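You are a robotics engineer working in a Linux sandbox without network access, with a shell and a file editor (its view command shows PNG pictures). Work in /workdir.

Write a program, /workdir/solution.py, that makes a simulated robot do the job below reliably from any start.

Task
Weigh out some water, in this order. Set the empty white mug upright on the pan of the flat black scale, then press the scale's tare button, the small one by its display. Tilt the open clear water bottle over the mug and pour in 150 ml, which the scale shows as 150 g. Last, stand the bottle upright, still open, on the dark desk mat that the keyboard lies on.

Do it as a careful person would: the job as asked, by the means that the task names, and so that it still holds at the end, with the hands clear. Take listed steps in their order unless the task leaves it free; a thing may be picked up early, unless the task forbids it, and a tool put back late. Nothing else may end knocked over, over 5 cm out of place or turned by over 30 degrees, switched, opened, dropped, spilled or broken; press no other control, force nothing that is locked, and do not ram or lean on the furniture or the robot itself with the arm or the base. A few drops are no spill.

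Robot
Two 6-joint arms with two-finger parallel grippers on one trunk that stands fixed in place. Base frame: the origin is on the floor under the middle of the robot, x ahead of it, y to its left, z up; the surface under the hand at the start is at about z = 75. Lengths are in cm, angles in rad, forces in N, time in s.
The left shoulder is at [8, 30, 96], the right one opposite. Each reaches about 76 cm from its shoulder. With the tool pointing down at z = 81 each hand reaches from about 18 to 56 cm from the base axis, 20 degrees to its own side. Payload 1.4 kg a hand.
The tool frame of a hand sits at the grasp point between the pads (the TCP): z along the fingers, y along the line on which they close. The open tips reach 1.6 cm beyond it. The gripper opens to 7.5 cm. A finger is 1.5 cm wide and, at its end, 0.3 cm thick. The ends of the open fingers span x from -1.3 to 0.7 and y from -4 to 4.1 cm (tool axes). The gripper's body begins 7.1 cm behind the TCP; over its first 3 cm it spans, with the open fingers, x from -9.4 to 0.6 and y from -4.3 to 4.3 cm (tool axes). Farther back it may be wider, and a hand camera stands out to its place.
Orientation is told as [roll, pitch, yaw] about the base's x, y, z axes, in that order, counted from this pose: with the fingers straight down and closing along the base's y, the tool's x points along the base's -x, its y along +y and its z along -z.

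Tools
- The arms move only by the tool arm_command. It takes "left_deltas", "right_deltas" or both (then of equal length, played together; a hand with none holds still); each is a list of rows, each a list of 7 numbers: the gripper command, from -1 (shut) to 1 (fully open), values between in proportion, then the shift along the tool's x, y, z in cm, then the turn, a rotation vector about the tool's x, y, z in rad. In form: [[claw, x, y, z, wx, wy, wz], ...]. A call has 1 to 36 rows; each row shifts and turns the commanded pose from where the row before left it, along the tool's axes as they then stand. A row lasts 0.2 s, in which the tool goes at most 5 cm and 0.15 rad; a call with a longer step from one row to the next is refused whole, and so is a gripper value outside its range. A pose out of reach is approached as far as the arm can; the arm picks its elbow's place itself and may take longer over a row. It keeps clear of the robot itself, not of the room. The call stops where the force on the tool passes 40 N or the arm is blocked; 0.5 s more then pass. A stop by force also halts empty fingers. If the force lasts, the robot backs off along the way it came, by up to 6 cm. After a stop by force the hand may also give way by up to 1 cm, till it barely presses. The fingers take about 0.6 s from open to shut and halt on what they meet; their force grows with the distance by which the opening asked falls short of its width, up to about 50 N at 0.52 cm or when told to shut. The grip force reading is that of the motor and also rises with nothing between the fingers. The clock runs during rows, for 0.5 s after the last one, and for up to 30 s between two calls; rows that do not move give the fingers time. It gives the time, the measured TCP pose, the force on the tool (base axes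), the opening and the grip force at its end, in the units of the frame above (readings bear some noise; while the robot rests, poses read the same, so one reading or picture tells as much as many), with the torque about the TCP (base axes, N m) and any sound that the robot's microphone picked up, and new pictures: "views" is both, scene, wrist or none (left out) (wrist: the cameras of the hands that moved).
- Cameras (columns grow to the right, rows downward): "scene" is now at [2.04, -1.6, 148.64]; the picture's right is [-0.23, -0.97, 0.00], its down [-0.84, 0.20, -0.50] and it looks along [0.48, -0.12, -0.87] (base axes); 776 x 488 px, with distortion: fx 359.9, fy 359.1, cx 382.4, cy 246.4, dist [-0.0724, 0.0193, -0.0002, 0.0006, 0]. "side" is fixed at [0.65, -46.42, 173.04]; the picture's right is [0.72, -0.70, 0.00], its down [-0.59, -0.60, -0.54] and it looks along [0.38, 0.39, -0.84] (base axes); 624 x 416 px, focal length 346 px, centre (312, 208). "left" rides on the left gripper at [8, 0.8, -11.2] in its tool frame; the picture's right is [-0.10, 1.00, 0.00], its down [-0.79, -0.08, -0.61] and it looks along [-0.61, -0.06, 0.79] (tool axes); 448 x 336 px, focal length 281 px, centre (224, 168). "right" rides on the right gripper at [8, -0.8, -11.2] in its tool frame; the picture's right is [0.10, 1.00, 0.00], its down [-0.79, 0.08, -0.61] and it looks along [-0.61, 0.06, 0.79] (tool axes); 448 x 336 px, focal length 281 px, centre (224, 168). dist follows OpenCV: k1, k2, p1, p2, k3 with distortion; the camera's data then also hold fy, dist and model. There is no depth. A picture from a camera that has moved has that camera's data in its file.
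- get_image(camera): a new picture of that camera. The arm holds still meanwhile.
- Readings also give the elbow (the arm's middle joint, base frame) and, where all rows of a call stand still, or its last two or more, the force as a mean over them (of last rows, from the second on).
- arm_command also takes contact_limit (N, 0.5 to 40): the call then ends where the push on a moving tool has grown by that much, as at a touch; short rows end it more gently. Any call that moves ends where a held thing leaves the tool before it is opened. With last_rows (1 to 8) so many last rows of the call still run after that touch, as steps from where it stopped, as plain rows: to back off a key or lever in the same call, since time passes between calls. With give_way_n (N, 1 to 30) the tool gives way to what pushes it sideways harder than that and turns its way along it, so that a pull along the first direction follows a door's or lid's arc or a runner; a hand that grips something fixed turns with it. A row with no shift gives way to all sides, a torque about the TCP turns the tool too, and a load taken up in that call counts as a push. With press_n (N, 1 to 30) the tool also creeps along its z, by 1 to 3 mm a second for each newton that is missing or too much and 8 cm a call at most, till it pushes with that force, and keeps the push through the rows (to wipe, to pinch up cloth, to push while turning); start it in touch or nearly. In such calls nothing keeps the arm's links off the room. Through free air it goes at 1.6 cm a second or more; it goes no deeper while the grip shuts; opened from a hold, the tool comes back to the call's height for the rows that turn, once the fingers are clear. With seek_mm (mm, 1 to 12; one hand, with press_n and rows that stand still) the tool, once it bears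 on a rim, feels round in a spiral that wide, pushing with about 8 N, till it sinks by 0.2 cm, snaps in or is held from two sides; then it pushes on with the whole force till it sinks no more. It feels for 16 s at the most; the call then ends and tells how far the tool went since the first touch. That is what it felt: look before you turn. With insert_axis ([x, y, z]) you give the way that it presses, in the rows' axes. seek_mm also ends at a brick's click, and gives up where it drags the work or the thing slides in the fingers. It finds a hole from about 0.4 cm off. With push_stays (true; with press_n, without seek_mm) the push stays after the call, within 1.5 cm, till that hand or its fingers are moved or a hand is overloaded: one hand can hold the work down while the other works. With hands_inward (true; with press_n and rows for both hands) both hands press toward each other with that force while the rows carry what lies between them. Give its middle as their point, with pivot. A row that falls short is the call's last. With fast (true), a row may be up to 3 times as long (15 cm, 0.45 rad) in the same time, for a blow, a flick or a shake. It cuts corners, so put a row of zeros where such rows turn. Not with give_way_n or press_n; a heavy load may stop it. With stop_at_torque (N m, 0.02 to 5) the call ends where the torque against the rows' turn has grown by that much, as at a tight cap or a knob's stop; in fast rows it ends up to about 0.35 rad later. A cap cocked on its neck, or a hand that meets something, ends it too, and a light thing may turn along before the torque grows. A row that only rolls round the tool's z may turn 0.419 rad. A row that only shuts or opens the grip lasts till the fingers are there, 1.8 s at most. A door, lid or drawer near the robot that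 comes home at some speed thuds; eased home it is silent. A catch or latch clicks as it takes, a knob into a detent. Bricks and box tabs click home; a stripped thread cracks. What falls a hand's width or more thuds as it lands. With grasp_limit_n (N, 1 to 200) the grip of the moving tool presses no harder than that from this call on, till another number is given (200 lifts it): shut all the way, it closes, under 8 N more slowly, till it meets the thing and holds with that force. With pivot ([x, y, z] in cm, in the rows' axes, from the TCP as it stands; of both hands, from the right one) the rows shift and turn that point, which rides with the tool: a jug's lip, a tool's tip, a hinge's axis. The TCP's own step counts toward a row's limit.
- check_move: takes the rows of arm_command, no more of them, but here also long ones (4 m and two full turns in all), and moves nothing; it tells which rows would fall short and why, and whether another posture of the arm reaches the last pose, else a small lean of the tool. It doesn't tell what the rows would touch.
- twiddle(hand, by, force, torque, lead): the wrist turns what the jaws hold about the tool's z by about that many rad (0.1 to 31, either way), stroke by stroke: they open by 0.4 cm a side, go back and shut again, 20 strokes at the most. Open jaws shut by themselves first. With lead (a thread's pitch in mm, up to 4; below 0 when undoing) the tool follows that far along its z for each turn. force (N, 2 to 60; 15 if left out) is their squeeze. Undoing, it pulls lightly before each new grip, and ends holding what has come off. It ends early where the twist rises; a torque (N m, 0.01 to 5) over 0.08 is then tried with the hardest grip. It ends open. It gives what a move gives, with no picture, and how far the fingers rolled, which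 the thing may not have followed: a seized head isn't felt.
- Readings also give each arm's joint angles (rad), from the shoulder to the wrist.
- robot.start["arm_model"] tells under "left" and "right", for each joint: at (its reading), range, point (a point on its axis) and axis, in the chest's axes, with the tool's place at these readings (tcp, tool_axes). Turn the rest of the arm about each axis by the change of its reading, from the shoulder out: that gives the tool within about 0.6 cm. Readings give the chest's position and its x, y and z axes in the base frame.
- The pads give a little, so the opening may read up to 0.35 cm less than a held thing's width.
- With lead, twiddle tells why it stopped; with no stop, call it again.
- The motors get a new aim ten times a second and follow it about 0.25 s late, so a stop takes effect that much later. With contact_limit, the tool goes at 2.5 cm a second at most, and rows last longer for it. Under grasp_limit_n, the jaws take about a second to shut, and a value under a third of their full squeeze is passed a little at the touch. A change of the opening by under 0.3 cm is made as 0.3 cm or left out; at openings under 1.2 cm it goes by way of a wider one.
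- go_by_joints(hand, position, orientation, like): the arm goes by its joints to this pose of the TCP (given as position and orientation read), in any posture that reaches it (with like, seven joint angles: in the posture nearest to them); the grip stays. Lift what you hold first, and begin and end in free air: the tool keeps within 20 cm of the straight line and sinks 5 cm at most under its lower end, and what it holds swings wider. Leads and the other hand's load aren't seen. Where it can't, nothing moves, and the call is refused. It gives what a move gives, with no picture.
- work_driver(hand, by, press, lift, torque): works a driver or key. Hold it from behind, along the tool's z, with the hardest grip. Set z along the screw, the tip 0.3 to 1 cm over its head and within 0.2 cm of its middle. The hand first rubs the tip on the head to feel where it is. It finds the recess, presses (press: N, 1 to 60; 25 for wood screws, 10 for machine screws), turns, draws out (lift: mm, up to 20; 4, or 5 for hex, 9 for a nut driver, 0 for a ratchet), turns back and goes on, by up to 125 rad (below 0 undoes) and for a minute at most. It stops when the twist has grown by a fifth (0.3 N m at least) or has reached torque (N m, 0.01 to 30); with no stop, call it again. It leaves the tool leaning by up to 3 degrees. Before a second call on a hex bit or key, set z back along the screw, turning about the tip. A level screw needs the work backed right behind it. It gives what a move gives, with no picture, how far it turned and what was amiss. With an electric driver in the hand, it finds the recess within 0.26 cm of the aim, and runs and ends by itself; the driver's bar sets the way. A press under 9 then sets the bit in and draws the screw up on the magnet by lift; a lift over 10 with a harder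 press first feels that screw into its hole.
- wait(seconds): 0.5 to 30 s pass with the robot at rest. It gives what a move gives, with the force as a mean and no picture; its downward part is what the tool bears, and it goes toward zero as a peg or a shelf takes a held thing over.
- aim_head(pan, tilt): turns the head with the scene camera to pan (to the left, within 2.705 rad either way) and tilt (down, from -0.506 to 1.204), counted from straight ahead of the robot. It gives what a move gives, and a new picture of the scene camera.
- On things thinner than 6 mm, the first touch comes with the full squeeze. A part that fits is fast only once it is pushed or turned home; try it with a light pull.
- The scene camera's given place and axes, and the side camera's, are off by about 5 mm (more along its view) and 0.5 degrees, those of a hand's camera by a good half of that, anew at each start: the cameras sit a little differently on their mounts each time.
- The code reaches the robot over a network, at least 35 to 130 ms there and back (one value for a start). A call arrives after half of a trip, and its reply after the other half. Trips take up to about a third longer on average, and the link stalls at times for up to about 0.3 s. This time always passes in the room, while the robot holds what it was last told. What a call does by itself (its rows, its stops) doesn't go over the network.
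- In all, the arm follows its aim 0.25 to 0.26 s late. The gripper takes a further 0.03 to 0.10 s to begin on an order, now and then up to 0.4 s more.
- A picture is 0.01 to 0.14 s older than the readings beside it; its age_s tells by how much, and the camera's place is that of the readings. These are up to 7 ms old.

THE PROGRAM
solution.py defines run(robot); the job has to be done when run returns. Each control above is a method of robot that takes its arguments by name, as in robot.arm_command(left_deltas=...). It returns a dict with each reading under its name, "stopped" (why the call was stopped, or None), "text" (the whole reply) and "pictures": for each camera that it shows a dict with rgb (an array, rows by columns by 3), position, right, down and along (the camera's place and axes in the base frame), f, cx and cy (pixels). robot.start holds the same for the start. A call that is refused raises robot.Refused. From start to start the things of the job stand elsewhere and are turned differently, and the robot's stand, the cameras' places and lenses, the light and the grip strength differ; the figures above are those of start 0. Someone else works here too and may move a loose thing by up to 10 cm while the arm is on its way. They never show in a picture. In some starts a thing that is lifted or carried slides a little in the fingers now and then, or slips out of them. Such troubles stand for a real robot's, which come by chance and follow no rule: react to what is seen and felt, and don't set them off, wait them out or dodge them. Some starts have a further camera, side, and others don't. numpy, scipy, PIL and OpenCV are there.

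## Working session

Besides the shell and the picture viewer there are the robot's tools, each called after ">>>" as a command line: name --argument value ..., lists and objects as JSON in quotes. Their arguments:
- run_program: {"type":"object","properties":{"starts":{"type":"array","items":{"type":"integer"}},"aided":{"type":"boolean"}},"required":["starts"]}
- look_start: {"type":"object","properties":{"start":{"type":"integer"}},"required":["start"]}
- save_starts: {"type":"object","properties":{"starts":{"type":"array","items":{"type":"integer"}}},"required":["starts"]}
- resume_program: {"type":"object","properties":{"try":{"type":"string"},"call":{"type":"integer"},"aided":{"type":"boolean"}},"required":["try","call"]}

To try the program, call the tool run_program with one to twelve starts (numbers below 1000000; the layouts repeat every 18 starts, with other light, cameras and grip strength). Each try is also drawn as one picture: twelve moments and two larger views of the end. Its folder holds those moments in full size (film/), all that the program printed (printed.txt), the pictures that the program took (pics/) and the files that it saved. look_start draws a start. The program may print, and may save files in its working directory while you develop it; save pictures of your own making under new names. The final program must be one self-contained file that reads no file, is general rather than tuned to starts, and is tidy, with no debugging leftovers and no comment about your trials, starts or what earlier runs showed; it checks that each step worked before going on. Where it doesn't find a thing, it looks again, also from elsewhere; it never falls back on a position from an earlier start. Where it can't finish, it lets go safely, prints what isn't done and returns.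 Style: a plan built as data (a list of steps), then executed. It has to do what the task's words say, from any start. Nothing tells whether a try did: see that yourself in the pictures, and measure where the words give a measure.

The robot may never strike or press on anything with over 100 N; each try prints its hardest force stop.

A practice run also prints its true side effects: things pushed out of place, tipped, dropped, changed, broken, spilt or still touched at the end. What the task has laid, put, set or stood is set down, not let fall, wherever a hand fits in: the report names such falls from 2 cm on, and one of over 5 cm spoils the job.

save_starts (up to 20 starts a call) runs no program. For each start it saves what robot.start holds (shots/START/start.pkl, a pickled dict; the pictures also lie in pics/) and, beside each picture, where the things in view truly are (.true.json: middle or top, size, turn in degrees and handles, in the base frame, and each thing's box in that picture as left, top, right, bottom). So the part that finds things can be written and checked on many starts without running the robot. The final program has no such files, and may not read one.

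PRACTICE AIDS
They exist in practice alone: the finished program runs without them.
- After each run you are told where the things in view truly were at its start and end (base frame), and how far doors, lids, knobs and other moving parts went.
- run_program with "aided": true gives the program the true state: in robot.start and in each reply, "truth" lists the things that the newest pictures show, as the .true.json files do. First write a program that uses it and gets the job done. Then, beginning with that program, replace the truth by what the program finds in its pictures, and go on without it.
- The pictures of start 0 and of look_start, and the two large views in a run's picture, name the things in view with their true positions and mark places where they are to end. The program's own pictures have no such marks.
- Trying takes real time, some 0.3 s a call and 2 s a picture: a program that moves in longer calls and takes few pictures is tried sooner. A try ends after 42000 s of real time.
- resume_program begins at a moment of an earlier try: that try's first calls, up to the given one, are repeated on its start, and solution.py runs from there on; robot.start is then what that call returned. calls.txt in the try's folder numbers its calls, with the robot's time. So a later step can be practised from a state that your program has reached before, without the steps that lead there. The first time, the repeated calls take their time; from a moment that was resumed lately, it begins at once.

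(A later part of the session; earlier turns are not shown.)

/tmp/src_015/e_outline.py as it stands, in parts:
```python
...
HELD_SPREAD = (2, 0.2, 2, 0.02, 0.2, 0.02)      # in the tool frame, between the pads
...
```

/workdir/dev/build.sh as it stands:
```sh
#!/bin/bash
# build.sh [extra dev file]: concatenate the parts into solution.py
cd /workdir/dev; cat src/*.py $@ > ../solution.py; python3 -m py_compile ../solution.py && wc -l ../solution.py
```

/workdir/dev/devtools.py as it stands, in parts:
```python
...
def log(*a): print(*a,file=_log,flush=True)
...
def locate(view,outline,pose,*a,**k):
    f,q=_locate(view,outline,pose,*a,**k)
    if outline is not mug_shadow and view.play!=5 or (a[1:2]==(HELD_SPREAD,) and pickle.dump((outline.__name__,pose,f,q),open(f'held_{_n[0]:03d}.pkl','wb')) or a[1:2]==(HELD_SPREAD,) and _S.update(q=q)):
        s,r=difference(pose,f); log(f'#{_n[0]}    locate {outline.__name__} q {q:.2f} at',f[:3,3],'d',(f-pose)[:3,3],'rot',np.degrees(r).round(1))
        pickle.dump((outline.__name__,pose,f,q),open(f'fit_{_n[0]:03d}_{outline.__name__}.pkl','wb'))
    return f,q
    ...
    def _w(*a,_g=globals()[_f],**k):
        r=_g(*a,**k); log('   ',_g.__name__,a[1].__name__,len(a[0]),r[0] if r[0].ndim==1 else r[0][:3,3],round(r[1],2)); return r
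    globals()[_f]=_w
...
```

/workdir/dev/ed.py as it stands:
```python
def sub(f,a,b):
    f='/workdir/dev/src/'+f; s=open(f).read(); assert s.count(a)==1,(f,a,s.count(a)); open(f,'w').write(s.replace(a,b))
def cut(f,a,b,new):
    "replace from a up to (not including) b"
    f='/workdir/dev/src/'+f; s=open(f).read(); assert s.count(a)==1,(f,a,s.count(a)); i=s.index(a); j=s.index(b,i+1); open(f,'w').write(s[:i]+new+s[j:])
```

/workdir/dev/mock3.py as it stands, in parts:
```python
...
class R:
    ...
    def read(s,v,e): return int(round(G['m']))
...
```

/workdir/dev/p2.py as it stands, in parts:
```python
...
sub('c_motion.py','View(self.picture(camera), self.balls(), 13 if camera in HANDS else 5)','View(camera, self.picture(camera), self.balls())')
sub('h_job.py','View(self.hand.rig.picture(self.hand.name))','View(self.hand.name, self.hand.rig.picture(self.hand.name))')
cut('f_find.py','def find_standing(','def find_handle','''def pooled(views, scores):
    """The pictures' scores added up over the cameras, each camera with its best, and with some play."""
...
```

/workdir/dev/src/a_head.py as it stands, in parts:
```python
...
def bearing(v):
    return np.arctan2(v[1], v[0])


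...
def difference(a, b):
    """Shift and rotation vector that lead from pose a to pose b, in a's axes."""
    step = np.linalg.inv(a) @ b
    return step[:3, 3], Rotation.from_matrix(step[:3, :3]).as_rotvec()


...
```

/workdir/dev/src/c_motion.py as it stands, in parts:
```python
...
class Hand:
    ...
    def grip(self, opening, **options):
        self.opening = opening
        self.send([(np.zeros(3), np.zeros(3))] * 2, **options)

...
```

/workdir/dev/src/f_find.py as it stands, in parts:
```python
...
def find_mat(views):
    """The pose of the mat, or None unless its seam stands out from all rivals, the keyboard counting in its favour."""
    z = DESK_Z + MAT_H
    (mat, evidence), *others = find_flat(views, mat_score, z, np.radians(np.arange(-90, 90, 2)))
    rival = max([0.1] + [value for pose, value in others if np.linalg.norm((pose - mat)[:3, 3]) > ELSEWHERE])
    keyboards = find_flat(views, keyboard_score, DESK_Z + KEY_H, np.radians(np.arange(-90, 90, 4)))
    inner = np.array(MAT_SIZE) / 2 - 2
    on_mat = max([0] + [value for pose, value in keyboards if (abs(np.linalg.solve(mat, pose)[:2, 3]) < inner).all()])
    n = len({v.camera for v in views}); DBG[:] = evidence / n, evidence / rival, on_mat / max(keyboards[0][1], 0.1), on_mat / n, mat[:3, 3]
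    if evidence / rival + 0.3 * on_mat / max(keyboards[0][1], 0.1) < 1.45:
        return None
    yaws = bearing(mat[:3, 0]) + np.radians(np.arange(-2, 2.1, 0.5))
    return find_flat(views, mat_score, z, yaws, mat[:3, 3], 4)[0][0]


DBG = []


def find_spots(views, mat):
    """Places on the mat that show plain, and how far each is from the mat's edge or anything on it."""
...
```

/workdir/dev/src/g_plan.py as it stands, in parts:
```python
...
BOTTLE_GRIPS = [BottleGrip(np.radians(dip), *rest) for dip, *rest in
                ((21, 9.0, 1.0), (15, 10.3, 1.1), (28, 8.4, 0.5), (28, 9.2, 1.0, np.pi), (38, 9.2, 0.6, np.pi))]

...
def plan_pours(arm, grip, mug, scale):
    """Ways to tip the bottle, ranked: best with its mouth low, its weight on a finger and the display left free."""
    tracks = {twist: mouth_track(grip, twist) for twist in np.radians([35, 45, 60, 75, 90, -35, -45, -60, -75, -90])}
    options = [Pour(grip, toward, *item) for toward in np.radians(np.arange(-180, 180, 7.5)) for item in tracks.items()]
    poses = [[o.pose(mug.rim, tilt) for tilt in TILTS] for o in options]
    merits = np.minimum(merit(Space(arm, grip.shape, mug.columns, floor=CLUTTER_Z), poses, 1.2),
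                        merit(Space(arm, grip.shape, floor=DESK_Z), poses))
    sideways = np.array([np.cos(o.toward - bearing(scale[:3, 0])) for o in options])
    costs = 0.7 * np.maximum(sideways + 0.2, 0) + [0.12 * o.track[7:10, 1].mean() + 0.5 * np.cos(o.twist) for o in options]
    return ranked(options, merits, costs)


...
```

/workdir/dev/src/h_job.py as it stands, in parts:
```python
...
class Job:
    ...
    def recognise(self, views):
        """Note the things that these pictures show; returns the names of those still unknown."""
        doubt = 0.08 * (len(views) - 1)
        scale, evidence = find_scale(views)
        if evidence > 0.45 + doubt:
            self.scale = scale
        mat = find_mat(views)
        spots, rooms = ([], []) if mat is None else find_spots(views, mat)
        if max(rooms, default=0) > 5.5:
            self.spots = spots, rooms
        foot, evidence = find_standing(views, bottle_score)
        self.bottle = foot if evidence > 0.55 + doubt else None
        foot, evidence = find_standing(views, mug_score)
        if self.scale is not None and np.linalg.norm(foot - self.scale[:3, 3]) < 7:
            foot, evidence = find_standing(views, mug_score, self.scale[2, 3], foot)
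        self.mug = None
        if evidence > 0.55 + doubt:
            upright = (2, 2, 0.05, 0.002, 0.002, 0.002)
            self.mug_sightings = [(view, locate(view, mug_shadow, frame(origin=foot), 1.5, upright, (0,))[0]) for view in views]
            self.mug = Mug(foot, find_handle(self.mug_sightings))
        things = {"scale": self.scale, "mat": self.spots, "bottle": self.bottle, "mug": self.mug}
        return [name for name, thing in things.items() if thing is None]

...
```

```bash
cd /workdir/dev; cat > p3.py <<'EOF'
from ed import *
cut('f_find.py','    n = len({v.camera for v in views}); DBG','    yaws = bearing(mat','''    if evidence / rival + 0.5 * on_mat / len({view.camera for view in views}) < 1.5:
        return None
''')
sub('f_find.py','''DBG = []


''','')
sub('h_job.py','doubt = 0.08 * (len(views) - 1)','doubt = 0.08 * (len({view.camera for view in views}) - 1)')
sub('g_plan.py','(28, 9.2, 1.0, np.pi), (38, 9.2, 0.6, np.pi)','(28, 8.2, 1.0, np.pi), (38, 8.6, 0.6, np.pi)')
sub('g_plan.py','''    costs = 0.7 * np.maximum(sideways + 0.2, 0) + [0.12 * o.track[7:10, 1].mean() + 0.5 * np.cos(o.twist) for o in options]
''','''    pivoting = (1.5 if grip.roll else 0.5) * np.cos([o.twist for o in options])
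    costs = 0.7 * np.maximum(sideways + 0.2, 0) + pivoting + [0.12 * o.track[7:10, 1].mean() for o in options]
''')
EOF
python p3.py
python - <<'EOF'
s=open('/workdir/dev/devtools.py').read()
s=s.replace("r=_g(*a,**k); log('   ',_g.__name__,a[1].__name__,len(a[0]),r[0] if r[0].ndim==1 else r[0][:3,3],round(r[1],2)); return r","R=_g(*a,**k); r=R[0] if isinstance(R,list) else R; log('   ',_g.__name__,a[1].__name__,len(a[0]),r[0] if r[0].ndim==1 else r[0][:3,3],round(r[1],2)); return R")
open('/workdir/dev/devtools.py','w').write(s)
EOF
./build.sh; cat mock3.py | head -70; cat mock2.py | head -80
```

```text
1961 ../solution.py
# kinematic stand-in, random layouts, reading errors: mock3.py seed0 seed1 [wide]
import sys, os, importlib.util, numpy as np, geo, time, traceback, pickle, io, contextlib
from mock import Mock
os.makedirs('/tmp/mock',exist_ok=True); os.chdir('/tmp/mock')
spec=importlib.util.spec_from_file_location('solution','/workdir/solution.py'); m=importlib.util.module_from_spec(spec); sys.modules['solution']=m; spec.loader.exec_module(m)
SP,RO=pickle.load(open('/workdir/dev/spots.pkl','rb'))
G={}
def layout(seed,mode):
    r=np.random.default_rng(seed); s=10 if mode.startswith('t') or (mode[0] in 'nw' and r.random()<.15) else int(r.choice([0,1,2,3,4,5,6,7,8,9,11,12,13,14,15,16,17]))
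    T=geo.truth(s); t=T['parts scale pan']; scale=m.frame(m.turn(m.UP*np.radians(t['yaw']+90)),t['top'])
    while True:
        if mode in('t','f','tw'): mug,bot=(m.apply(np.linalg.inv(scale),T[n]['centre'])[:2]+r.normal(0,.6,2) for n in('mug','water bottle'))
        else: mug,bot=r.uniform((-9,-33),(5,-18)),r.uniform((-16,13),(0,30))
        if 'w' in mode or mode=='f':
            a=r.uniform(0,7); d=r.uniform(4,10)*np.array([np.cos(a),np.sin(a)])
            if r.random()<.5: mug=mug+d
            else: bot=bot+d
        if abs(mug[1])>14 and abs(bot[1])>12.5 and min(mug[0],bot[0])>-19: break
    f=lambda p:m.at_height(m.apply(scale,[*p,0]),75)
    return s,scale,m.Mug(f(mug),r.uniform(-3.14,3.14)),f(bot),r
class M(Mock):
    def arm_command(s,**k):
        t0=s.t; super().arm_command(**k); j=G.get('job')
        if j and j.hold: s.w[j.hold.hand.name]=.6 if j.hold.kind.name=='mug' else 5.5
        if j:
            for h in j.rig.hands.values():
                if h.name+'_deltas' in k and h.arm.slack(h.arm.joints(s.T[h.name]))[0]<-.03: G['notes'].add('limit:'+[f.name for f in traceback.extract_stack() if 'solution' in f.filename][1])
        s.flow(s.t-t0); return s.reply()
    def wait(s,seconds): s.flow(seconds); return super().wait(seconds)
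    def flow(s,dt):
        j=G.get('job')
        if j and j.spout:
            t=np.degrees(np.arccos(np.clip(j.spout.bottle[2,2],-1,1)))
            for _ in range(20): G['m']+=1.8*max(t-76-G['m']/21,0)**2*dt/20
    def get_image(s,camera): s.t+=.15; s.flow(.15); G['cam']=camera; return super().get_image(camera)
def recognise(self,views):
    if G['job'] is None: self.scale,self.mug,self.bottle=G['lay']
    G['job']=self; self.spots=m.apply(self.scale,SP),RO; return []
m.Job.recognise=recognise; m.Job.follow_bottle=lambda s:None; m.Job.follow_scale=lambda s:False
m.Rig.look_round=lambda s:[]
def locate(view,o,pose,*a,**k):
    if a[1:2]==(m.HELD_SPREAD,) or G['cam'] not in m.HANDS: return pose,.8
    key=(G['cam'],o.__name__)
    if key in G['seen'] and np.linalg.norm(G['seen'][key]-pose[:3,3])<2.5: return pose,.8
    r=G['r']; c=pose[:3,3]+9*m.UP; P=m.frame(origin=c+r.normal(0,.6,3))@m.frame(m.turn(r.normal(0,.035,3)))@m.frame(origin=-c)@pose
    if o is m.ring_outline or any(f.name=='__init__' for f in traceback.extract_stack()): return pose,.8
    G['seen'][key]=P[:3,3]; return P,.8
m.locate=locate
m.find_handle=lambda s:G['job'].mug.handle
class R:
    def __init__(s,*a): pass
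    def read(s,v,e): return int(round(G['m']))
m.Reader=R
mode=sys.argv[3] if len(sys.argv)>3 else 'n'
if 'slip' in sys.argv:
    _st=m.Job.stand_bottle
    def st(self):
        if not G.get('slipped'):
            G['slipped']=1; self.bottle=m.at_height(m.apply(self.hold.hand.pose,self.grip.point(0)),75); self.hold.kind=m.Kind('bottle',m.held_bottle_outline,14,(9,10),7.5,3); raise m.Trouble('slip')
        _st(self)
    m.PLAN[7].action=st
for n in range(int(sys.argv[1]),int(sys.argv[2])):
    s,*lay,r=layout(n,mode); G.update(lay=lay,r=r,m=0,job=None,notes=set(),seen={},slipped=0); rob=M(s); t=time.process_time(); out=io.StringIO()
    with contextlib.redirect_stdout(out):
        try: m.run(rob)
        except Exception: print('CRASH',traceback.format_exc()[-500:])
    L=out.getvalue().strip().split('\n'); j=G['job']; p=j.pours[-1] if j.pours else None
    print(n,'s',s,'mug',lay[1].foot[:2].round(),'bot',lay[2][:2].round(),p and f'{j.pourer.name[0]} g{m.BOTTLE_GRIPS.index(p.grip)} tow {np.degrees(m.wrap(p.toward-m.bearing(lay[0][:3,0]))):.0f} tw {np.degrees(p.twist):.0f} posts {len(j.posts)}','cpu',round(time.process_time()-t),*G['notes'],'OK' if L[-1].startswith('Done') else 'FAIL',*[l[9:110] for l in dict.fromkeys(L[:-1])],flush=True)
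# kinematic stand-in with perfect sight: catches coding and planning faults before a real try
import sys, os, importlib.util, numpy as np, geo, time, traceback
from mock import Mock
os.makedirs('/tmp/mock',exist_ok=True); os.chdir('/tmp/mock')
spec=importlib.util.spec_from_file_location('solution','/workdir/solution.py'); m=importlib.util.module_from_spec(spec); sys.modules['solution']=m; spec.loader.exec_module(m)
def layout(s):
    T=geo.truth(s); t=T['parts scale pan']; scale=m.frame(m.turn(m.UP*np.radians(t['yaw']+90)),t['top'])
    c=lambda n: m.at_height(T[n]['centre'],75)
    return scale,m.Mug(c('mug')-1.9*m.heading(np.radians(T['mug']['yaw'])),np.radians(T['mug']['yaw'])),c('water bottle')
G={}
class M(Mock):
    def arm_command(s,**k):
        t0=s.t; super().arm_command(**k); j=G.get('job')
        if j and j.hold: s.w[j.hold.hand.name]=.6 if j.hold.kind.name=='mug' else 5.5
        s.flow(s.t-t0); return s.reply()
    def wait(s,seconds): s.flow(seconds); return super().wait(seconds)
    def flow(s,dt):
        j=G.get('job')
        if j and j.spout:
            t=np.degrees(np.arccos(np.clip(j.spout.bottle[2,2],-1,1)))
            for _ in range(20): G['m']+=1.8*max(t-76-G['m']/21,0)**2*dt/20
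    def get_image(s,camera): s.t+=.15; G['pics']+=1; s.flow(.15); return super().get_image(camera)
def recognise(self,views):
    G['job']=self; self.scale,self.mug,self.bottle=layout(G['s'])
    P=m.apply(self.scale,[(x,y,-1.5) for x in(11,13,15,18,22) for y in(23,25,27,29)]); self.spots=P,np.full(len(P),7.); return []
m.Job.recognise=recognise; m.Job.follow_bottle=lambda s:None
m.locate=lambda view,o,pose,*a,**k:(pose,.8)
m.find_handle=lambda s:G['job'].mug.handle
class R:
    def __init__(s,*a): pass
    def read(s,v,e): return int(round(G['m']+(np.random.normal(0,1.5) if G['job'].spout and G['job'].spout.tilt>1.3+G['m']/1200 else 0)))
m.Reader=R
for n in map(int,sys.argv[1:]):
    G.update(s=n,m=0,job=None,pics=0); r=M(n); t=time.process_time(); print(n,end=' ')
    try: m.run(r)
    except Exception: traceback.print_exc()
    print('   calls',r.n,'pics',G['pics'],'t',round(r.t),'cpu',round(time.process_time()-t),'g',round(G['m'],1),flush=True)
```

```bash
cd /workdir/dev; (python mock3.py 0 12 t > o0.txt 2>&1 & python mock3.py 12 24 tw > o1.txt 2>&1; wait); cut -c1-230 o0.txt o1.txt
```

```text
0 s 10 mug [53.  9.] bot [17. 51.] l g3 tow -128 tw 45 posts 736 cpu 11 OK
1 s 10 mug [53.  9.] bot [18. 51.] l g3 tow -180 tw 75 posts 885 cpu 9 OK
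2 s 10 mug [53.  9.] bot [18. 50.] l g3 tow -143 tw 60 posts 875 cpu 12 OK
3 s 10 mug [55.  8.] bot [17. 51.] l g3 tow -180 tw 75 posts 885 cpu 9 OK
4 s 10 mug [53.  8.] bot [17. 52.] l g2 tow -105 tw 35 posts 528 cpu 12 OK
5 s 10 mug [53.  8.] bot [17. 51.] l g3 tow -180 tw 75 posts 885 cpu 8 OK
6 s 10 mug [53. 10.] bot [16. 50.] l g3 tow 165 tw 75 posts 885 cpu 12 OK
7 s 10 mug [53.  9.] bot [17. 51.] l g3 tow -180 tw 75 posts 885 cpu 9 OK
8 s 10 mug [53.  7.] bot [17. 50.] l g4 tow 165 tw 75 posts 879 cpu 11 OK
9 s 10 mug [52.  8.] bot [16. 51.] l g3 tow -135 tw 45 posts 809 cpu 12 OK
10 s 10 mug [53.  8.] bot [17. 51.] l g3 tow -180 tw 75 posts 885 cpu 9 OK
11 s 10 mug [52.  9.] bot [18. 51.] l g3 tow -180 tw 75 posts 885 cpu 9 OK
12 s 10 mug [52.  9.] bot [12. 51.] l g3 tow -180 tw 75 posts 885 cpu 9 OK
13 s 10 mug [55.  8.] bot [20. 61.] l g0 tow -128 tw 45 posts 754 cpu 11 OK
14 s 10 mug [54.  9.] bot [21. 43.] None cpu 74 FAIL  bring a camera over the display: neither hand has room to take the bottle and pour.
15 s 10 mug [58.  5.] bot [17. 51.] l g3 tow 172 tw 75 posts 892 cpu 10 OK
16 s 10 mug [52.  9.] bot [19. 48.] None cpu 7 FAIL  bring a camera over the display: neither hand has room to take the bottle and pour.
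17 s 10 mug [49. 14.] bot [17. 50.] l g3 tow -143 tw 60 posts 875 cpu 12 OK
18 s 10 mug [53.  8.] bot [20. 58.] l g0 tow -128 tw 45 posts 754 cpu 12 OK
19 s 10 mug [52.  9.] bot [ 9. 52.] l g4 tow -150 tw 60 posts 664 cpu 13 OK
20 s 10 mug [48.  7.] bot [17. 52.] l g3 tow -180 tw 75 posts 885 cpu 10 OK
21 s 10 mug [57.  1.] bot [16. 51.] l g3 tow -180 tw 75 posts 885 cpu 9 OK
22 s 10 mug [53.  8.] bot [10. 43.] None cpu 6 FAIL  bring a camera over the display: neither hand has room to take the bottle and pour.
23 s 10 mug [59.  2.] bot [18. 50.] l g3 tow -180 tw 75 posts 885 cpu 9 OK
```

```bash
cd /workdir/dev; ./build.sh devtools.py; cat brief.py
```

```text
2024 ../solution.py
import sys,re,glob
for d in sorted(sum([glob.glob(f'/workdir/runs/{r}*/') for r in sys.argv[1:]],[])):
    L=open(d+'log.txt').read().split('\n'); q={}
    for l in L:
        m=re.search(r'locate (\w+)_outline q (\S+)',l)
        if m: q.setdefault(m[1],[]).append(float(m[2]))
    ev=[f"{l.split()[1][:3]}{l.split()[-1]}" for l in L if l.startswith('    find_')]
    print(d.split('/')[-2],' '.join(f'{k} {min(v):.2f}/{sorted(v)[len(v)//2]:.2f}' for k,v in q.items()),'|',' '.join(ev[:12]),'| None',sum('READ None' in l for l in L))
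    for k,l in enumerate(L):
        if l.startswith('TROUBLE'): print('    ',L[k-1][:110],'\n      ',l[28:140])
        elif 'stopped' in l or 'TEXT' in l and 'click' not in l: print('    ',l[:60],'..',l[l.find('stopped') if 'stopped' in l else 60:][:110])
```

>>> run_program --starts '[64,82,1000,100]' --aided true

```text
start 64: the program ran to its end; ended at 35 s after 20 calls; force stops 0; side effects: mug is still touched; picture: runs/018_start64/film.png
truly, at the start (base frame, cm): mug middle [52.9, 8.7, 79.7], turned 123.0 degrees; parts scale pan top [39.5, 31.0, 76.8], turned -45.0 degrees; parts scale tare button middle [36.0, 19.7, 76.9], slid to -0.0 (shut 0.0, open 0.2); water bottle middle [17.0, 51.0, 85.6], turned 156.0 degrees; desk mat middle [27.8, 72.4, 75.1], turned -48.0 degrees; parts scale middle [38.2, 29.7, 75.9], turned -45.0 degrees; memory card middle [44.5, 51.3, 75.1], turned -5.0 degrees; memory card middle [47.7, 55.3, 75.1], turned -63.0 degrees; blue backup stick middle [55.7, 53.9, 75.4], turned 65.0 degrees; spare drive middle [52.2, 59.3, 75.1], turned -21.0 degrees; orange rescue stick middle [59.7, 56.5, 75.4], turned 30.0 degrees; lid middle [7.1, 49.5, 75.6], turned -45.0 degrees; white data plug at the switch middle [71.5, 59.5, 76.5], turned -45.0 degrees
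truly, at the end (base frame, cm): mug middle [51.5, 8.3, 79.8], turned 140.0 degrees; parts scale pan top [39.5, 31.0, 76.8], turned -45.0 degrees; parts scale tare button middle [36.0, 19.7, 76.9], slid to -0.0 (shut 0.0, open 0.2); water bottle middle [17.0, 51.0, 85.6], turned 156.0 degrees; desk mat middle [27.8, 72.4, 75.1], turned -48.0 degrees; parts scale middle [38.2, 29.7, 75.9], turned -45.0 degrees; top pedestal drawer middle [73.7, 0.2, 50.3], slid to 0.0 (shut 0.0, open 45.5); nut middle [91.6, 0.0, 76.8], turned -45.0 degrees; steel parts dish middle [94.0, -0.7, 77.1], turned -45.0 degrees; nut middle [94.5, -3.4, 76.8], turned 5.0 degrees; nut middle [95.7, 0.4, 76.8], turned -20.0 degrees
truly, parts that move: parts scale tare button slides from 0 (shut) to 2 (open) mm: -0 at the start, -0 to -0 on the way, -0 at the end; top pedestal drawer slides from 0 (shut) to 455 (open) mm: 0 at the start, 0 to 0 on the way, 0 at the end
FAILED    ~~~~~~~~~~^^
  File "solution.py", line 1508, in check
    self.regard()
    ~~~~~~~~~~~^^
  File "solution.py", line 2017, in _rg
    _reg(self); S=self.slide; log(f'#{_n[0]}    SLIDE {self.kind.name} q {_S["q"]:.2f}',S[:3,3],np.degrees(Rotation.from_matrix(S[:3,:3]).as_rotvec()).round(1),'seat',apply(self.seat,9*UP))
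                                                                          ~~^^^^^
KeyError: 'q'

start 82: the program ran to its end; ended at 53 s after 24 calls; force stops 0; side effects: mug is still touched; picture: runs/018_start82/film.png
truly, at the start (base frame, cm): mug middle [52.9, 8.7, 79.7], turned 123.0 degrees; parts scale pan top [39.5, 31.0, 76.8], turned -45.0 degrees; parts scale tare button middle [36.0, 19.7, 76.9], slid to -0.0 (shut 0.0, open 0.2); water bottle middle [17.0, 51.0, 85.6], turned 156.0 degrees; desk mat middle [27.8, 72.4, 75.1], turned -48.0 degrees; parts scale middle [38.2, 29.7, 75.9], turned -45.0 degrees; memory card middle [44.5, 51.3, 75.1], turned -5.0 degrees; memory card middle [47.7, 55.3, 75.1], turned -63.0 degrees; blue backup stick middle [55.7, 53.9, 75.4], turned 65.0 degrees; spare drive middle [52.2, 59.3, 75.1], turned -21.0 degrees; orange rescue stick middle [59.7, 56.5, 75.4], turned 30.0 degrees; lid middle [7.1, 49.5, 75.6], turned -45.0 degrees
truly, at the end (base frame, cm): mug middle [52.0, 9.0, 79.8], turned 133.0 degrees; parts scale pan top [39.5, 31.0, 76.8], turned -45.0 degrees; parts scale tare button middle [36.0, 19.7, 76.9], slid to -0.0 (shut 0.0, open 0.2); water bottle middle [17.0, 51.0, 85.6], turned 156.0 degrees; desk mat middle [27.8, 72.4, 75.1], turned -48.0 degrees; parts scale middle [38.2, 29.7, 75.9], turned -45.0 degrees; top pedestal drawer middle [73.7, 0.2, 50.3], slid to 0.0 (shut 0.0, open 45.5); nut middle [91.6, 0.0, 76.8], turned -45.0 degrees; steel parts dish middle [94.0, -0.7, 77.1], turned -45.0 degrees
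truly, parts that move: parts scale tare button slides from 0 (shut) to 2 (open) mm: -0 at the start, -0 to -0 on the way, -0 at the end; top pedestal drawer slides from 0 (shut) to 455 (open) mm: 0 at the start, 0 to 0 on the way, 0 at the end
FAILED    ~~~~~~~~~~^^
  File "solution.py", line 1508, in check
    self.regard()
    ~~~~~~~~~~~^^
  File "solution.py", line 2017, in _rg
    _reg(self); S=self.slide; log(f'#{_n[0]}    SLIDE {self.kind.name} q {_S["q"]:.2f}',S[:3,3],np.degrees(Rotation.from_matrix(S[:3,:3]).as_rotvec()).round(1),'seat',apply(self.seat,9*UP))
                                                                          ~~^^^^^
KeyError: 'q'

start 1000: the program ran to its end; ended at 42 s after 22 calls; force stops 0; side effects: mug is still touched; picture: runs/018_start1000/film.png
truly, at the start (base frame, cm): mug middle [52.9, 8.7, 79.7], turned 123.0 degrees; parts scale pan top [39.5, 31.0, 76.8], turned -45.0 degrees; parts scale tare button middle [36.0, 19.7, 76.9], slid to -0.0 (shut 0.0, open 0.2); water bottle middle [17.0, 51.0, 85.6], turned 156.0 degrees; desk mat middle [27.8, 72.4, 75.1], turned -48.0 degrees; parts scale middle [38.2, 29.7, 75.9], turned -45.0 degrees; memory card middle [44.5, 51.3, 75.1], turned -5.0 degrees; memory card middle [47.7, 55.3, 75.1], turned -63.0 degrees; blue backup stick middle [55.7, 53.9, 75.4], turned 65.0 degrees; spare drive middle [52.2, 59.3, 75.1], turned -21.0 degrees; orange rescue stick middle [59.7, 56.5, 75.4], turned 30.0 degrees; lid middle [7.1, 49.5, 75.6], turned -45.0 degrees
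truly, at the end (base frame, cm): mug middle [52.1, 9.1, 79.9], turned 134.0 degrees; parts scale pan top [39.5, 31.0, 76.8], turned -45.0 degrees; parts scale tare button middle [36.0, 19.7, 76.9], slid to -0.0 (shut 0.0, open 0.2); water bottle middle [17.0, 51.0, 85.6], turned 156.0 degrees; desk mat middle [27.8, 72.4, 75.1], turned -48.0 degrees; parts scale middle [38.2, 29.7, 75.9], turned -45.0 degrees; top pedestal drawer middle [73.7, 0.2, 50.3], slid to 0.0 (shut 0.0, open 45.5); nut middle [91.6, 0.0, 76.8], turned -45.0 degrees; steel parts dish middle [94.0, -0.7, 77.1], turned -45.0 degrees; nut middle [94.5, -3.4, 76.8], turned 5.0 degrees
truly, parts that move: parts scale tare button slides from 0 (shut) to 2 (open) mm: -0 at the start, -0 to -0 on the way, -0 at the end; top pedestal drawer slides from 0 (shut) to 455 (open) mm: 0 at the start, 0 to 0 on the way, 0 at the end
FAILED    ~~~~~~~~~~^^
  File "solution.py", line 1508, in check
    self.regard()
    ~~~~~~~~~~~^^
  File "solution.py", line 2017, in _rg
    _reg(self); S=self.slide; log(f'#{_n[0]}    SLIDE {self.kind.name} q {_S["q"]:.2f}',S[:3,3],np.degrees(Rotation.from_matrix(S[:3,:3]).as_rotvec()).round(1),'seat',apply(self.seat,9*UP))
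                                                                          ~~^^^^^
KeyError: 'q'

start 100: the program ran to its end; ended at 35 s after 22 calls; force stops 0; side effects: mug is still touched; picture: runs/018_start100/film.png
truly, at the start (base frame, cm): mug middle [52.9, 8.7, 79.7], turned 123.0 degrees; parts scale pan top [39.5, 31.0, 76.8], turned -45.0 degrees; parts scale tare button middle [36.0, 19.7, 76.9], slid to -0.0 (shut 0.0, open 0.2); water bottle middle [17.0, 51.0, 85.6], turned 156.0 degrees; desk mat middle [27.8, 72.4, 75.1], turned -48.0 degrees; parts scale middle [38.2, 29.7, 75.9], turned -45.0 degrees; memory card middle [44.5, 51.3, 75.1], turned -5.0 degrees; memory card middle [47.7, 55.3, 75.1], turned -63.0 degrees; blue backup stick middle [55.7, 53.9, 75.4], turned 65.0 degrees; spare drive middle [52.2, 59.3, 75.1], turned -21.0 degrees; orange rescue stick middle [59.7, 56.5, 75.4], turned 30.0 degrees; lid middle [7.1, 49.5, 75.6], turned -45.0 degrees
truly, at the end (base frame, cm): mug middle [51.9, 8.8, 79.9], turned 133.0 degrees; parts scale pan top [39.5, 31.0, 76.8], turned -45.0 degrees; water bottle middle [17.0, 51.0, 85.6], turned 156.0 degrees; desk mat middle [27.8, 72.4, 75.1], turned -48.0 degrees; parts scale middle [38.2, 29.7, 75.9], turned -45.0 degrees; nut middle [91.6, 0.0, 76.8], turned -45.0 degrees; steel parts dish middle [94.0, -0.7, 77.1], turned -45.0 degrees
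truly, parts that move: parts scale tare button slides from 0 (shut) to 2 (open) mm: -0 at the start, -0 to -0 on the way, -0 at the end; top pedestal drawer slides from 0 (shut) to 455 (open) mm: 0 at the start, 0 to 0 on the way, 0 at the end
FAILED    ~~~~~~~~~~^^
  File "solution.py", line 1508, in check
    self.regard()
    ~~~~~~~~~~~^^
  File "solution.py", line 2017, in _rg
    _reg(self); S=self.slide; log(f'#{_n[0]}    SLIDE {self.kind.name} q {_S["q"]:.2f}',S[:3,3],np.degrees(Rotation.from_matrix(S[:3,:3]).as_rotvec()).round(1),'seat',apply(self.seat,9*UP))
                                                                          ~~^^^^^
KeyError: 'q'
```

```bash
cd /workdir/dev; python - <<'EOF'
s=open('devtools.py').read()
a=s.index("    if outline is not mug_shadow and view.play"); b=s.index("        s,r=difference(pose,f)")
s=s[:a]+"""    if a[1:2]==(HELD_SPREAD,): pickle.dump((outline.__name__,pose,f,q),open(f'held_{_n[0]:03d}.pkl','wb')); _S.update(q=q)
    elif outline is not mug_shadow and view.play!=5:
"""+s[b:]
open('devtools.py','w').write(s)
EOF
./build.sh devtools.py; rm -rf ../runs/018_*
```

```text
2025 ../solution.py
```

>>> run_program --starts '[64,82,1000,100]' --aided true

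```text
start 64: the program ran to its end; ended at 226 s after 177 calls; force stops 0; side effects: none; picture: runs/019_start64/film.png
truly, at the start (base frame, cm): mug middle [52.9, 8.7, 79.7], turned 123.0 degrees; parts scale pan top [39.5, 31.0, 76.8], turned -45.0 degrees; parts scale tare button middle [36.0, 19.7, 76.9], slid to -0.0 (shut 0.0, open 0.2); water bottle middle [17.0, 51.0, 85.6], turned 156.0 degrees; desk mat middle [27.8, 72.4, 75.1], turned -48.0 degrees; parts scale middle [38.2, 29.7, 75.9], turned -45.0 degrees; memory card middle [44.5, 51.3, 75.1], turned -5.0 degrees; memory card middle [47.7, 55.3, 75.1], turned -63.0 degrees; blue backup stick middle [55.7, 53.9, 75.4], turned 65.0 degrees; spare drive middle [52.2, 59.3, 75.1], turned -21.0 degrees; orange rescue stick middle [59.7, 56.5, 75.4], turned 30.0 degrees; lid middle [7.1, 49.5, 75.6], turned -45.0 degrees; white data plug at the switch middle [71.5, 59.5, 76.5], turned -45.0 degrees
truly, at the end (base frame, cm): mug middle [41.1, 33.6, 81.5], turned 70.0 degrees; parts scale tare button middle [36.0, 19.7, 76.9], slid to -0.0 (shut 0.0, open 0.2); water bottle middle [31.6, 59.0, 85.9], turned 154.0 degrees; desk mat middle [27.8, 72.4, 75.1], turned -48.0 degrees; lid middle [7.1, 49.5, 75.6], turned -45.0 degrees
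truly, parts that move: parts scale tare button slides from 0 (shut) to 2 (open) mm: -0 at the start, -0 to 2 on the way, -0 at the end; top pedestal drawer slides from 0 (shut) to 455 (open) mm: 0 at the start, 0 to 0 on the way, 0 at the end; space bar slides from 0 (shut) to 2 (open) mm: -0 at the start, -0 to -0 on the way, -0 at the end; Alt key slides from 0 (shut) to 2 (open) mm: -0 at the start, -0 to -0 on the way, -0 at the end; Menu key slides from 0 (shut) to 2 (open) mm: -0 at the start, -0 to -0 on the way, -0 at the end; FN key slides from 0 (shut) to 2 (open) mm: -0 at the start, -0 to -0 on the way, -0 at the end; Alt Gr key slides from 0 (shut) to 2 (open) mm: -0 at the start, -0 to -0 on the way, -0 at the end; V key slides from 0 (shut) to 2 (open) mm: -0 at the start, -0 to -0 on the way, -0 at the end
Could not draw the hands clear: the left hand did not get where it should.
Done; the scale shows 149 g.

start 82: the program ran to its end; ended at 255 s after 183 calls; force stops 0; side effects: none; picture: runs/019_start82/film.png
truly, at the start (base frame, cm): mug middle [52.9, 8.7, 79.7], turned 123.0 degrees; parts scale pan top [39.5, 31.0, 76.8], turned -45.0 degrees; parts scale tare button middle [36.0, 19.7, 76.9], slid to -0.0 (shut 0.0, open 0.2); water bottle middle [17.0, 51.0, 85.6], turned 156.0 degrees; desk mat middle [27.8, 72.4, 75.1], turned -48.0 degrees; parts scale middle [38.2, 29.7, 75.9], turned -45.0 degrees; memory card middle [44.5, 51.3, 75.1], turned -5.0 degrees; memory card middle [47.7, 55.3, 75.1], turned -63.0 degrees; blue backup stick middle [55.7, 53.9, 75.4], turned 65.0 degrees; spare drive middle [52.2, 59.3, 75.1], turned -21.0 degrees; orange rescue stick middle [59.7, 56.5, 75.4], turned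 30.0 degrees; lid middle [7.1, 49.5, 75.6], turned -45.0 degrees
truly, at the end (base frame, cm): mug middle [42.0, 33.9, 81.5], turned 63.0 degrees; parts scale pan top [39.5, 31.0, 76.8], turned -45.0 degrees; parts scale tare button middle [36.0, 19.7, 76.9], slid to -0.0 (shut 0.0, open 0.2); water bottle middle [33.3, 60.4, 85.9], turned 128.0 degrees; desk mat middle [27.8, 72.4, 75.1], turned -48.0 degrees; lid middle [7.1, 49.5, 75.6], turned -45.0 degrees
truly, parts that move: parts scale tare button slides from 0 (shut) to 2 (open) mm: -0 at the start, -0 to 2 on the way, -0 at the end; top pedestal drawer slides from 0 (shut) to 455 (open) mm: 0 at the start, 0 to 0 on the way, 0 at the end; Alt key slides from 0 (shut) to 2 (open) mm: -0 at the start, -0 to -0 on the way, -0 at the end; space bar slides from 0 (shut) to 2 (open) mm: -0 at the start, -0 to -0 on the way, -0 at the end; Menu key slides from 0 (shut) to 2 (open) mm: -0 at the start, -0 to -0 on the way, -0 at the end; FN key slides from 0 (shut) to 2 (open) mm: -0 at the start, -0 to -0 on the way, -0 at the end; left Ctrl key slides from 0 (shut) to 2 (open) mm: -0 at the start, -0 to -0 on the way, -0 at the end; Alt Gr key slides from 0 (shut) to 2 (open) mm: -0 at the start, -0 to -0 on the way, -0 at the end
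Could not pick up the mug: the hand's camera does not see the mug where it should be.
Done; the scale shows 148 g.

start 1000: the program ran to its end; ended at 234 s after 201 calls; force stops 0; side effects: none; picture: runs/019_start1000/film.png
truly, at the start (base frame, cm): mug middle [52.9, 8.7, 79.7], turned 123.0 degrees; parts scale pan top [39.5, 31.0, 76.8], turned -45.0 degrees; parts scale tare button middle [36.0, 19.7, 76.9], slid to -0.0 (shut 0.0, open 0.2); water bottle middle [17.0, 51.0, 85.6], turned 156.0 degrees; desk mat middle [27.8, 72.4, 75.1], turned -48.0 degrees; parts scale middle [38.2, 29.7, 75.9], turned -45.0 degrees; memory card middle [44.5, 51.3, 75.1], turned -5.0 degrees; memory card middle [47.7, 55.3, 75.1], turned -63.0 degrees; blue backup stick middle [55.7, 53.9, 75.4], turned 65.0 degrees; spare drive middle [52.2, 59.3, 75.1], turned -21.0 degrees; orange rescue stick middle [59.7, 56.5, 75.4], turned 30.0 degrees; lid middle [7.1, 49.5, 75.6], turned -45.0 degrees
truly, at the end (base frame, cm): mug middle [40.0, 32.8, 81.5], turned 89.0 degrees; parts scale pan top [39.5, 31.0, 76.8], turned -45.0 degrees; parts scale tare button middle [36.0, 19.7, 76.9], slid to -0.0 (shut 0.0, open 0.2); water bottle middle [30.5, 60.9, 85.9], turned -156.0 degrees; desk mat middle [27.8, 72.4, 75.1], turned -48.0 degrees; lid middle [7.1, 49.5, 75.6], turned -45.0 degrees
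truly, parts that move: parts scale tare button slides from 0 (shut) to 2 (open) mm: -0 at the start, -0 to 2 on the way, -0 at the end; top pedestal drawer slides from 0 (shut) to 455 (open) mm: 0 at the start, 0 to 0 on the way, 0 at the end; right arrow key slides from 0 (shut) to 2 (open) mm: -0 at the start, -0 to -0 on the way, -0 at the end; down arrow key slides from 0 (shut) to 2 (open) mm: -0 at the start, -0 to -0 on the way, -0 at the end; left arrow key slides from 0 (shut) to 2 (open) mm: -0 at the start, -0 to -0 on the way, -0 at the end; up arrow key slides from 0 (shut) to 2 (open) mm: -0 at the start, -0 to -0 on the way, -0 at the end; Alt key slides from 0 (shut) to 2 (open) mm: -0 at the start, -0 to -0 on the way, -0 at the end; space bar slides from 0 (shut) to 2 (open) mm: -0 at the start, -0 to -0 on the way, -0 at the end
Done; the scale shows 151 g.

start 100: the program ran to its end; ended at 225 s after 202 calls; force stops 0; side effects: none; picture: runs/019_start100/film.png
truly, at the start (base frame, cm): mug middle [52.9, 8.7, 79.7], turned 123.0 degrees; parts scale pan top [39.5, 31.0, 76.8], turned -45.0 degrees; parts scale tare button middle [36.0, 19.7, 76.9], slid to -0.0 (shut 0.0, open 0.2); water bottle middle [17.0, 51.0, 85.6], turned 156.0 degrees; desk mat middle [27.8, 72.4, 75.1], turned -48.0 degrees; parts scale middle [38.2, 29.7, 75.9], turned -45.0 degrees; memory card middle [44.5, 51.3, 75.1], turned -5.0 degrees; memory card middle [47.7, 55.3, 75.1], turned -63.0 degrees; blue backup stick middle [55.7, 53.9, 75.4], turned 65.0 degrees; spare drive middle [52.2, 59.3, 75.1], turned -21.0 degrees; orange rescue stick middle [59.7, 56.5, 75.4], turned 30.0 degrees; lid middle [7.1, 49.5, 75.6], turned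 -45.0 degrees
truly, at the end (base frame, cm): mug middle [39.7, 32.7, 81.5], turned 84.0 degrees; parts scale pan top [39.5, 31.0, 76.8], turned -45.0 degrees; parts scale tare button middle [36.0, 19.7, 76.9], slid to -0.0 (shut 0.0, open 0.2); water bottle middle [31.2, 59.4, 85.9], turned 178.0 degrees; desk mat middle [27.8, 72.4, 75.1], turned -48.0 degrees; lid middle [7.1, 49.5, 75.6], turned -45.0 degrees
truly, parts that move: parts scale tare button slides from 0 (shut) to 2 (open) mm: -0 at the start, -0 to 2 on the way, -0 at the end; top pedestal drawer slides from 0 (shut) to 455 (open) mm: 0 at the start, 0 to 0 on the way, 0 at the end; space bar slides from 0 (shut) to 2 (open) mm: -0 at the start, -0 to -0 on the way, -0 at the end; Alt Gr key slides from 0 (shut) to 2 (open) mm: -0 at the start, -0 to -0 on the way, -0 at the end; N key slides from 0 (shut) to 2 (open) mm: -0 at the start, -0 to -0 on the way, -0 at the end; right Ctrl key slides from 0 (shut) to 2 (open) mm: -0 at the start, -0 to -0 on the way, -0 at the end; left Shift key slides from 0 (shut) to 2 (open) mm: -0 at the start, -0 to -0 on the way, -0 at the end; M key slides from 0 (shut) to 2 (open) mm: -0 at the start, -0 to -0 on the way, -0 at the end
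Done; the scale shows 152 g.
```

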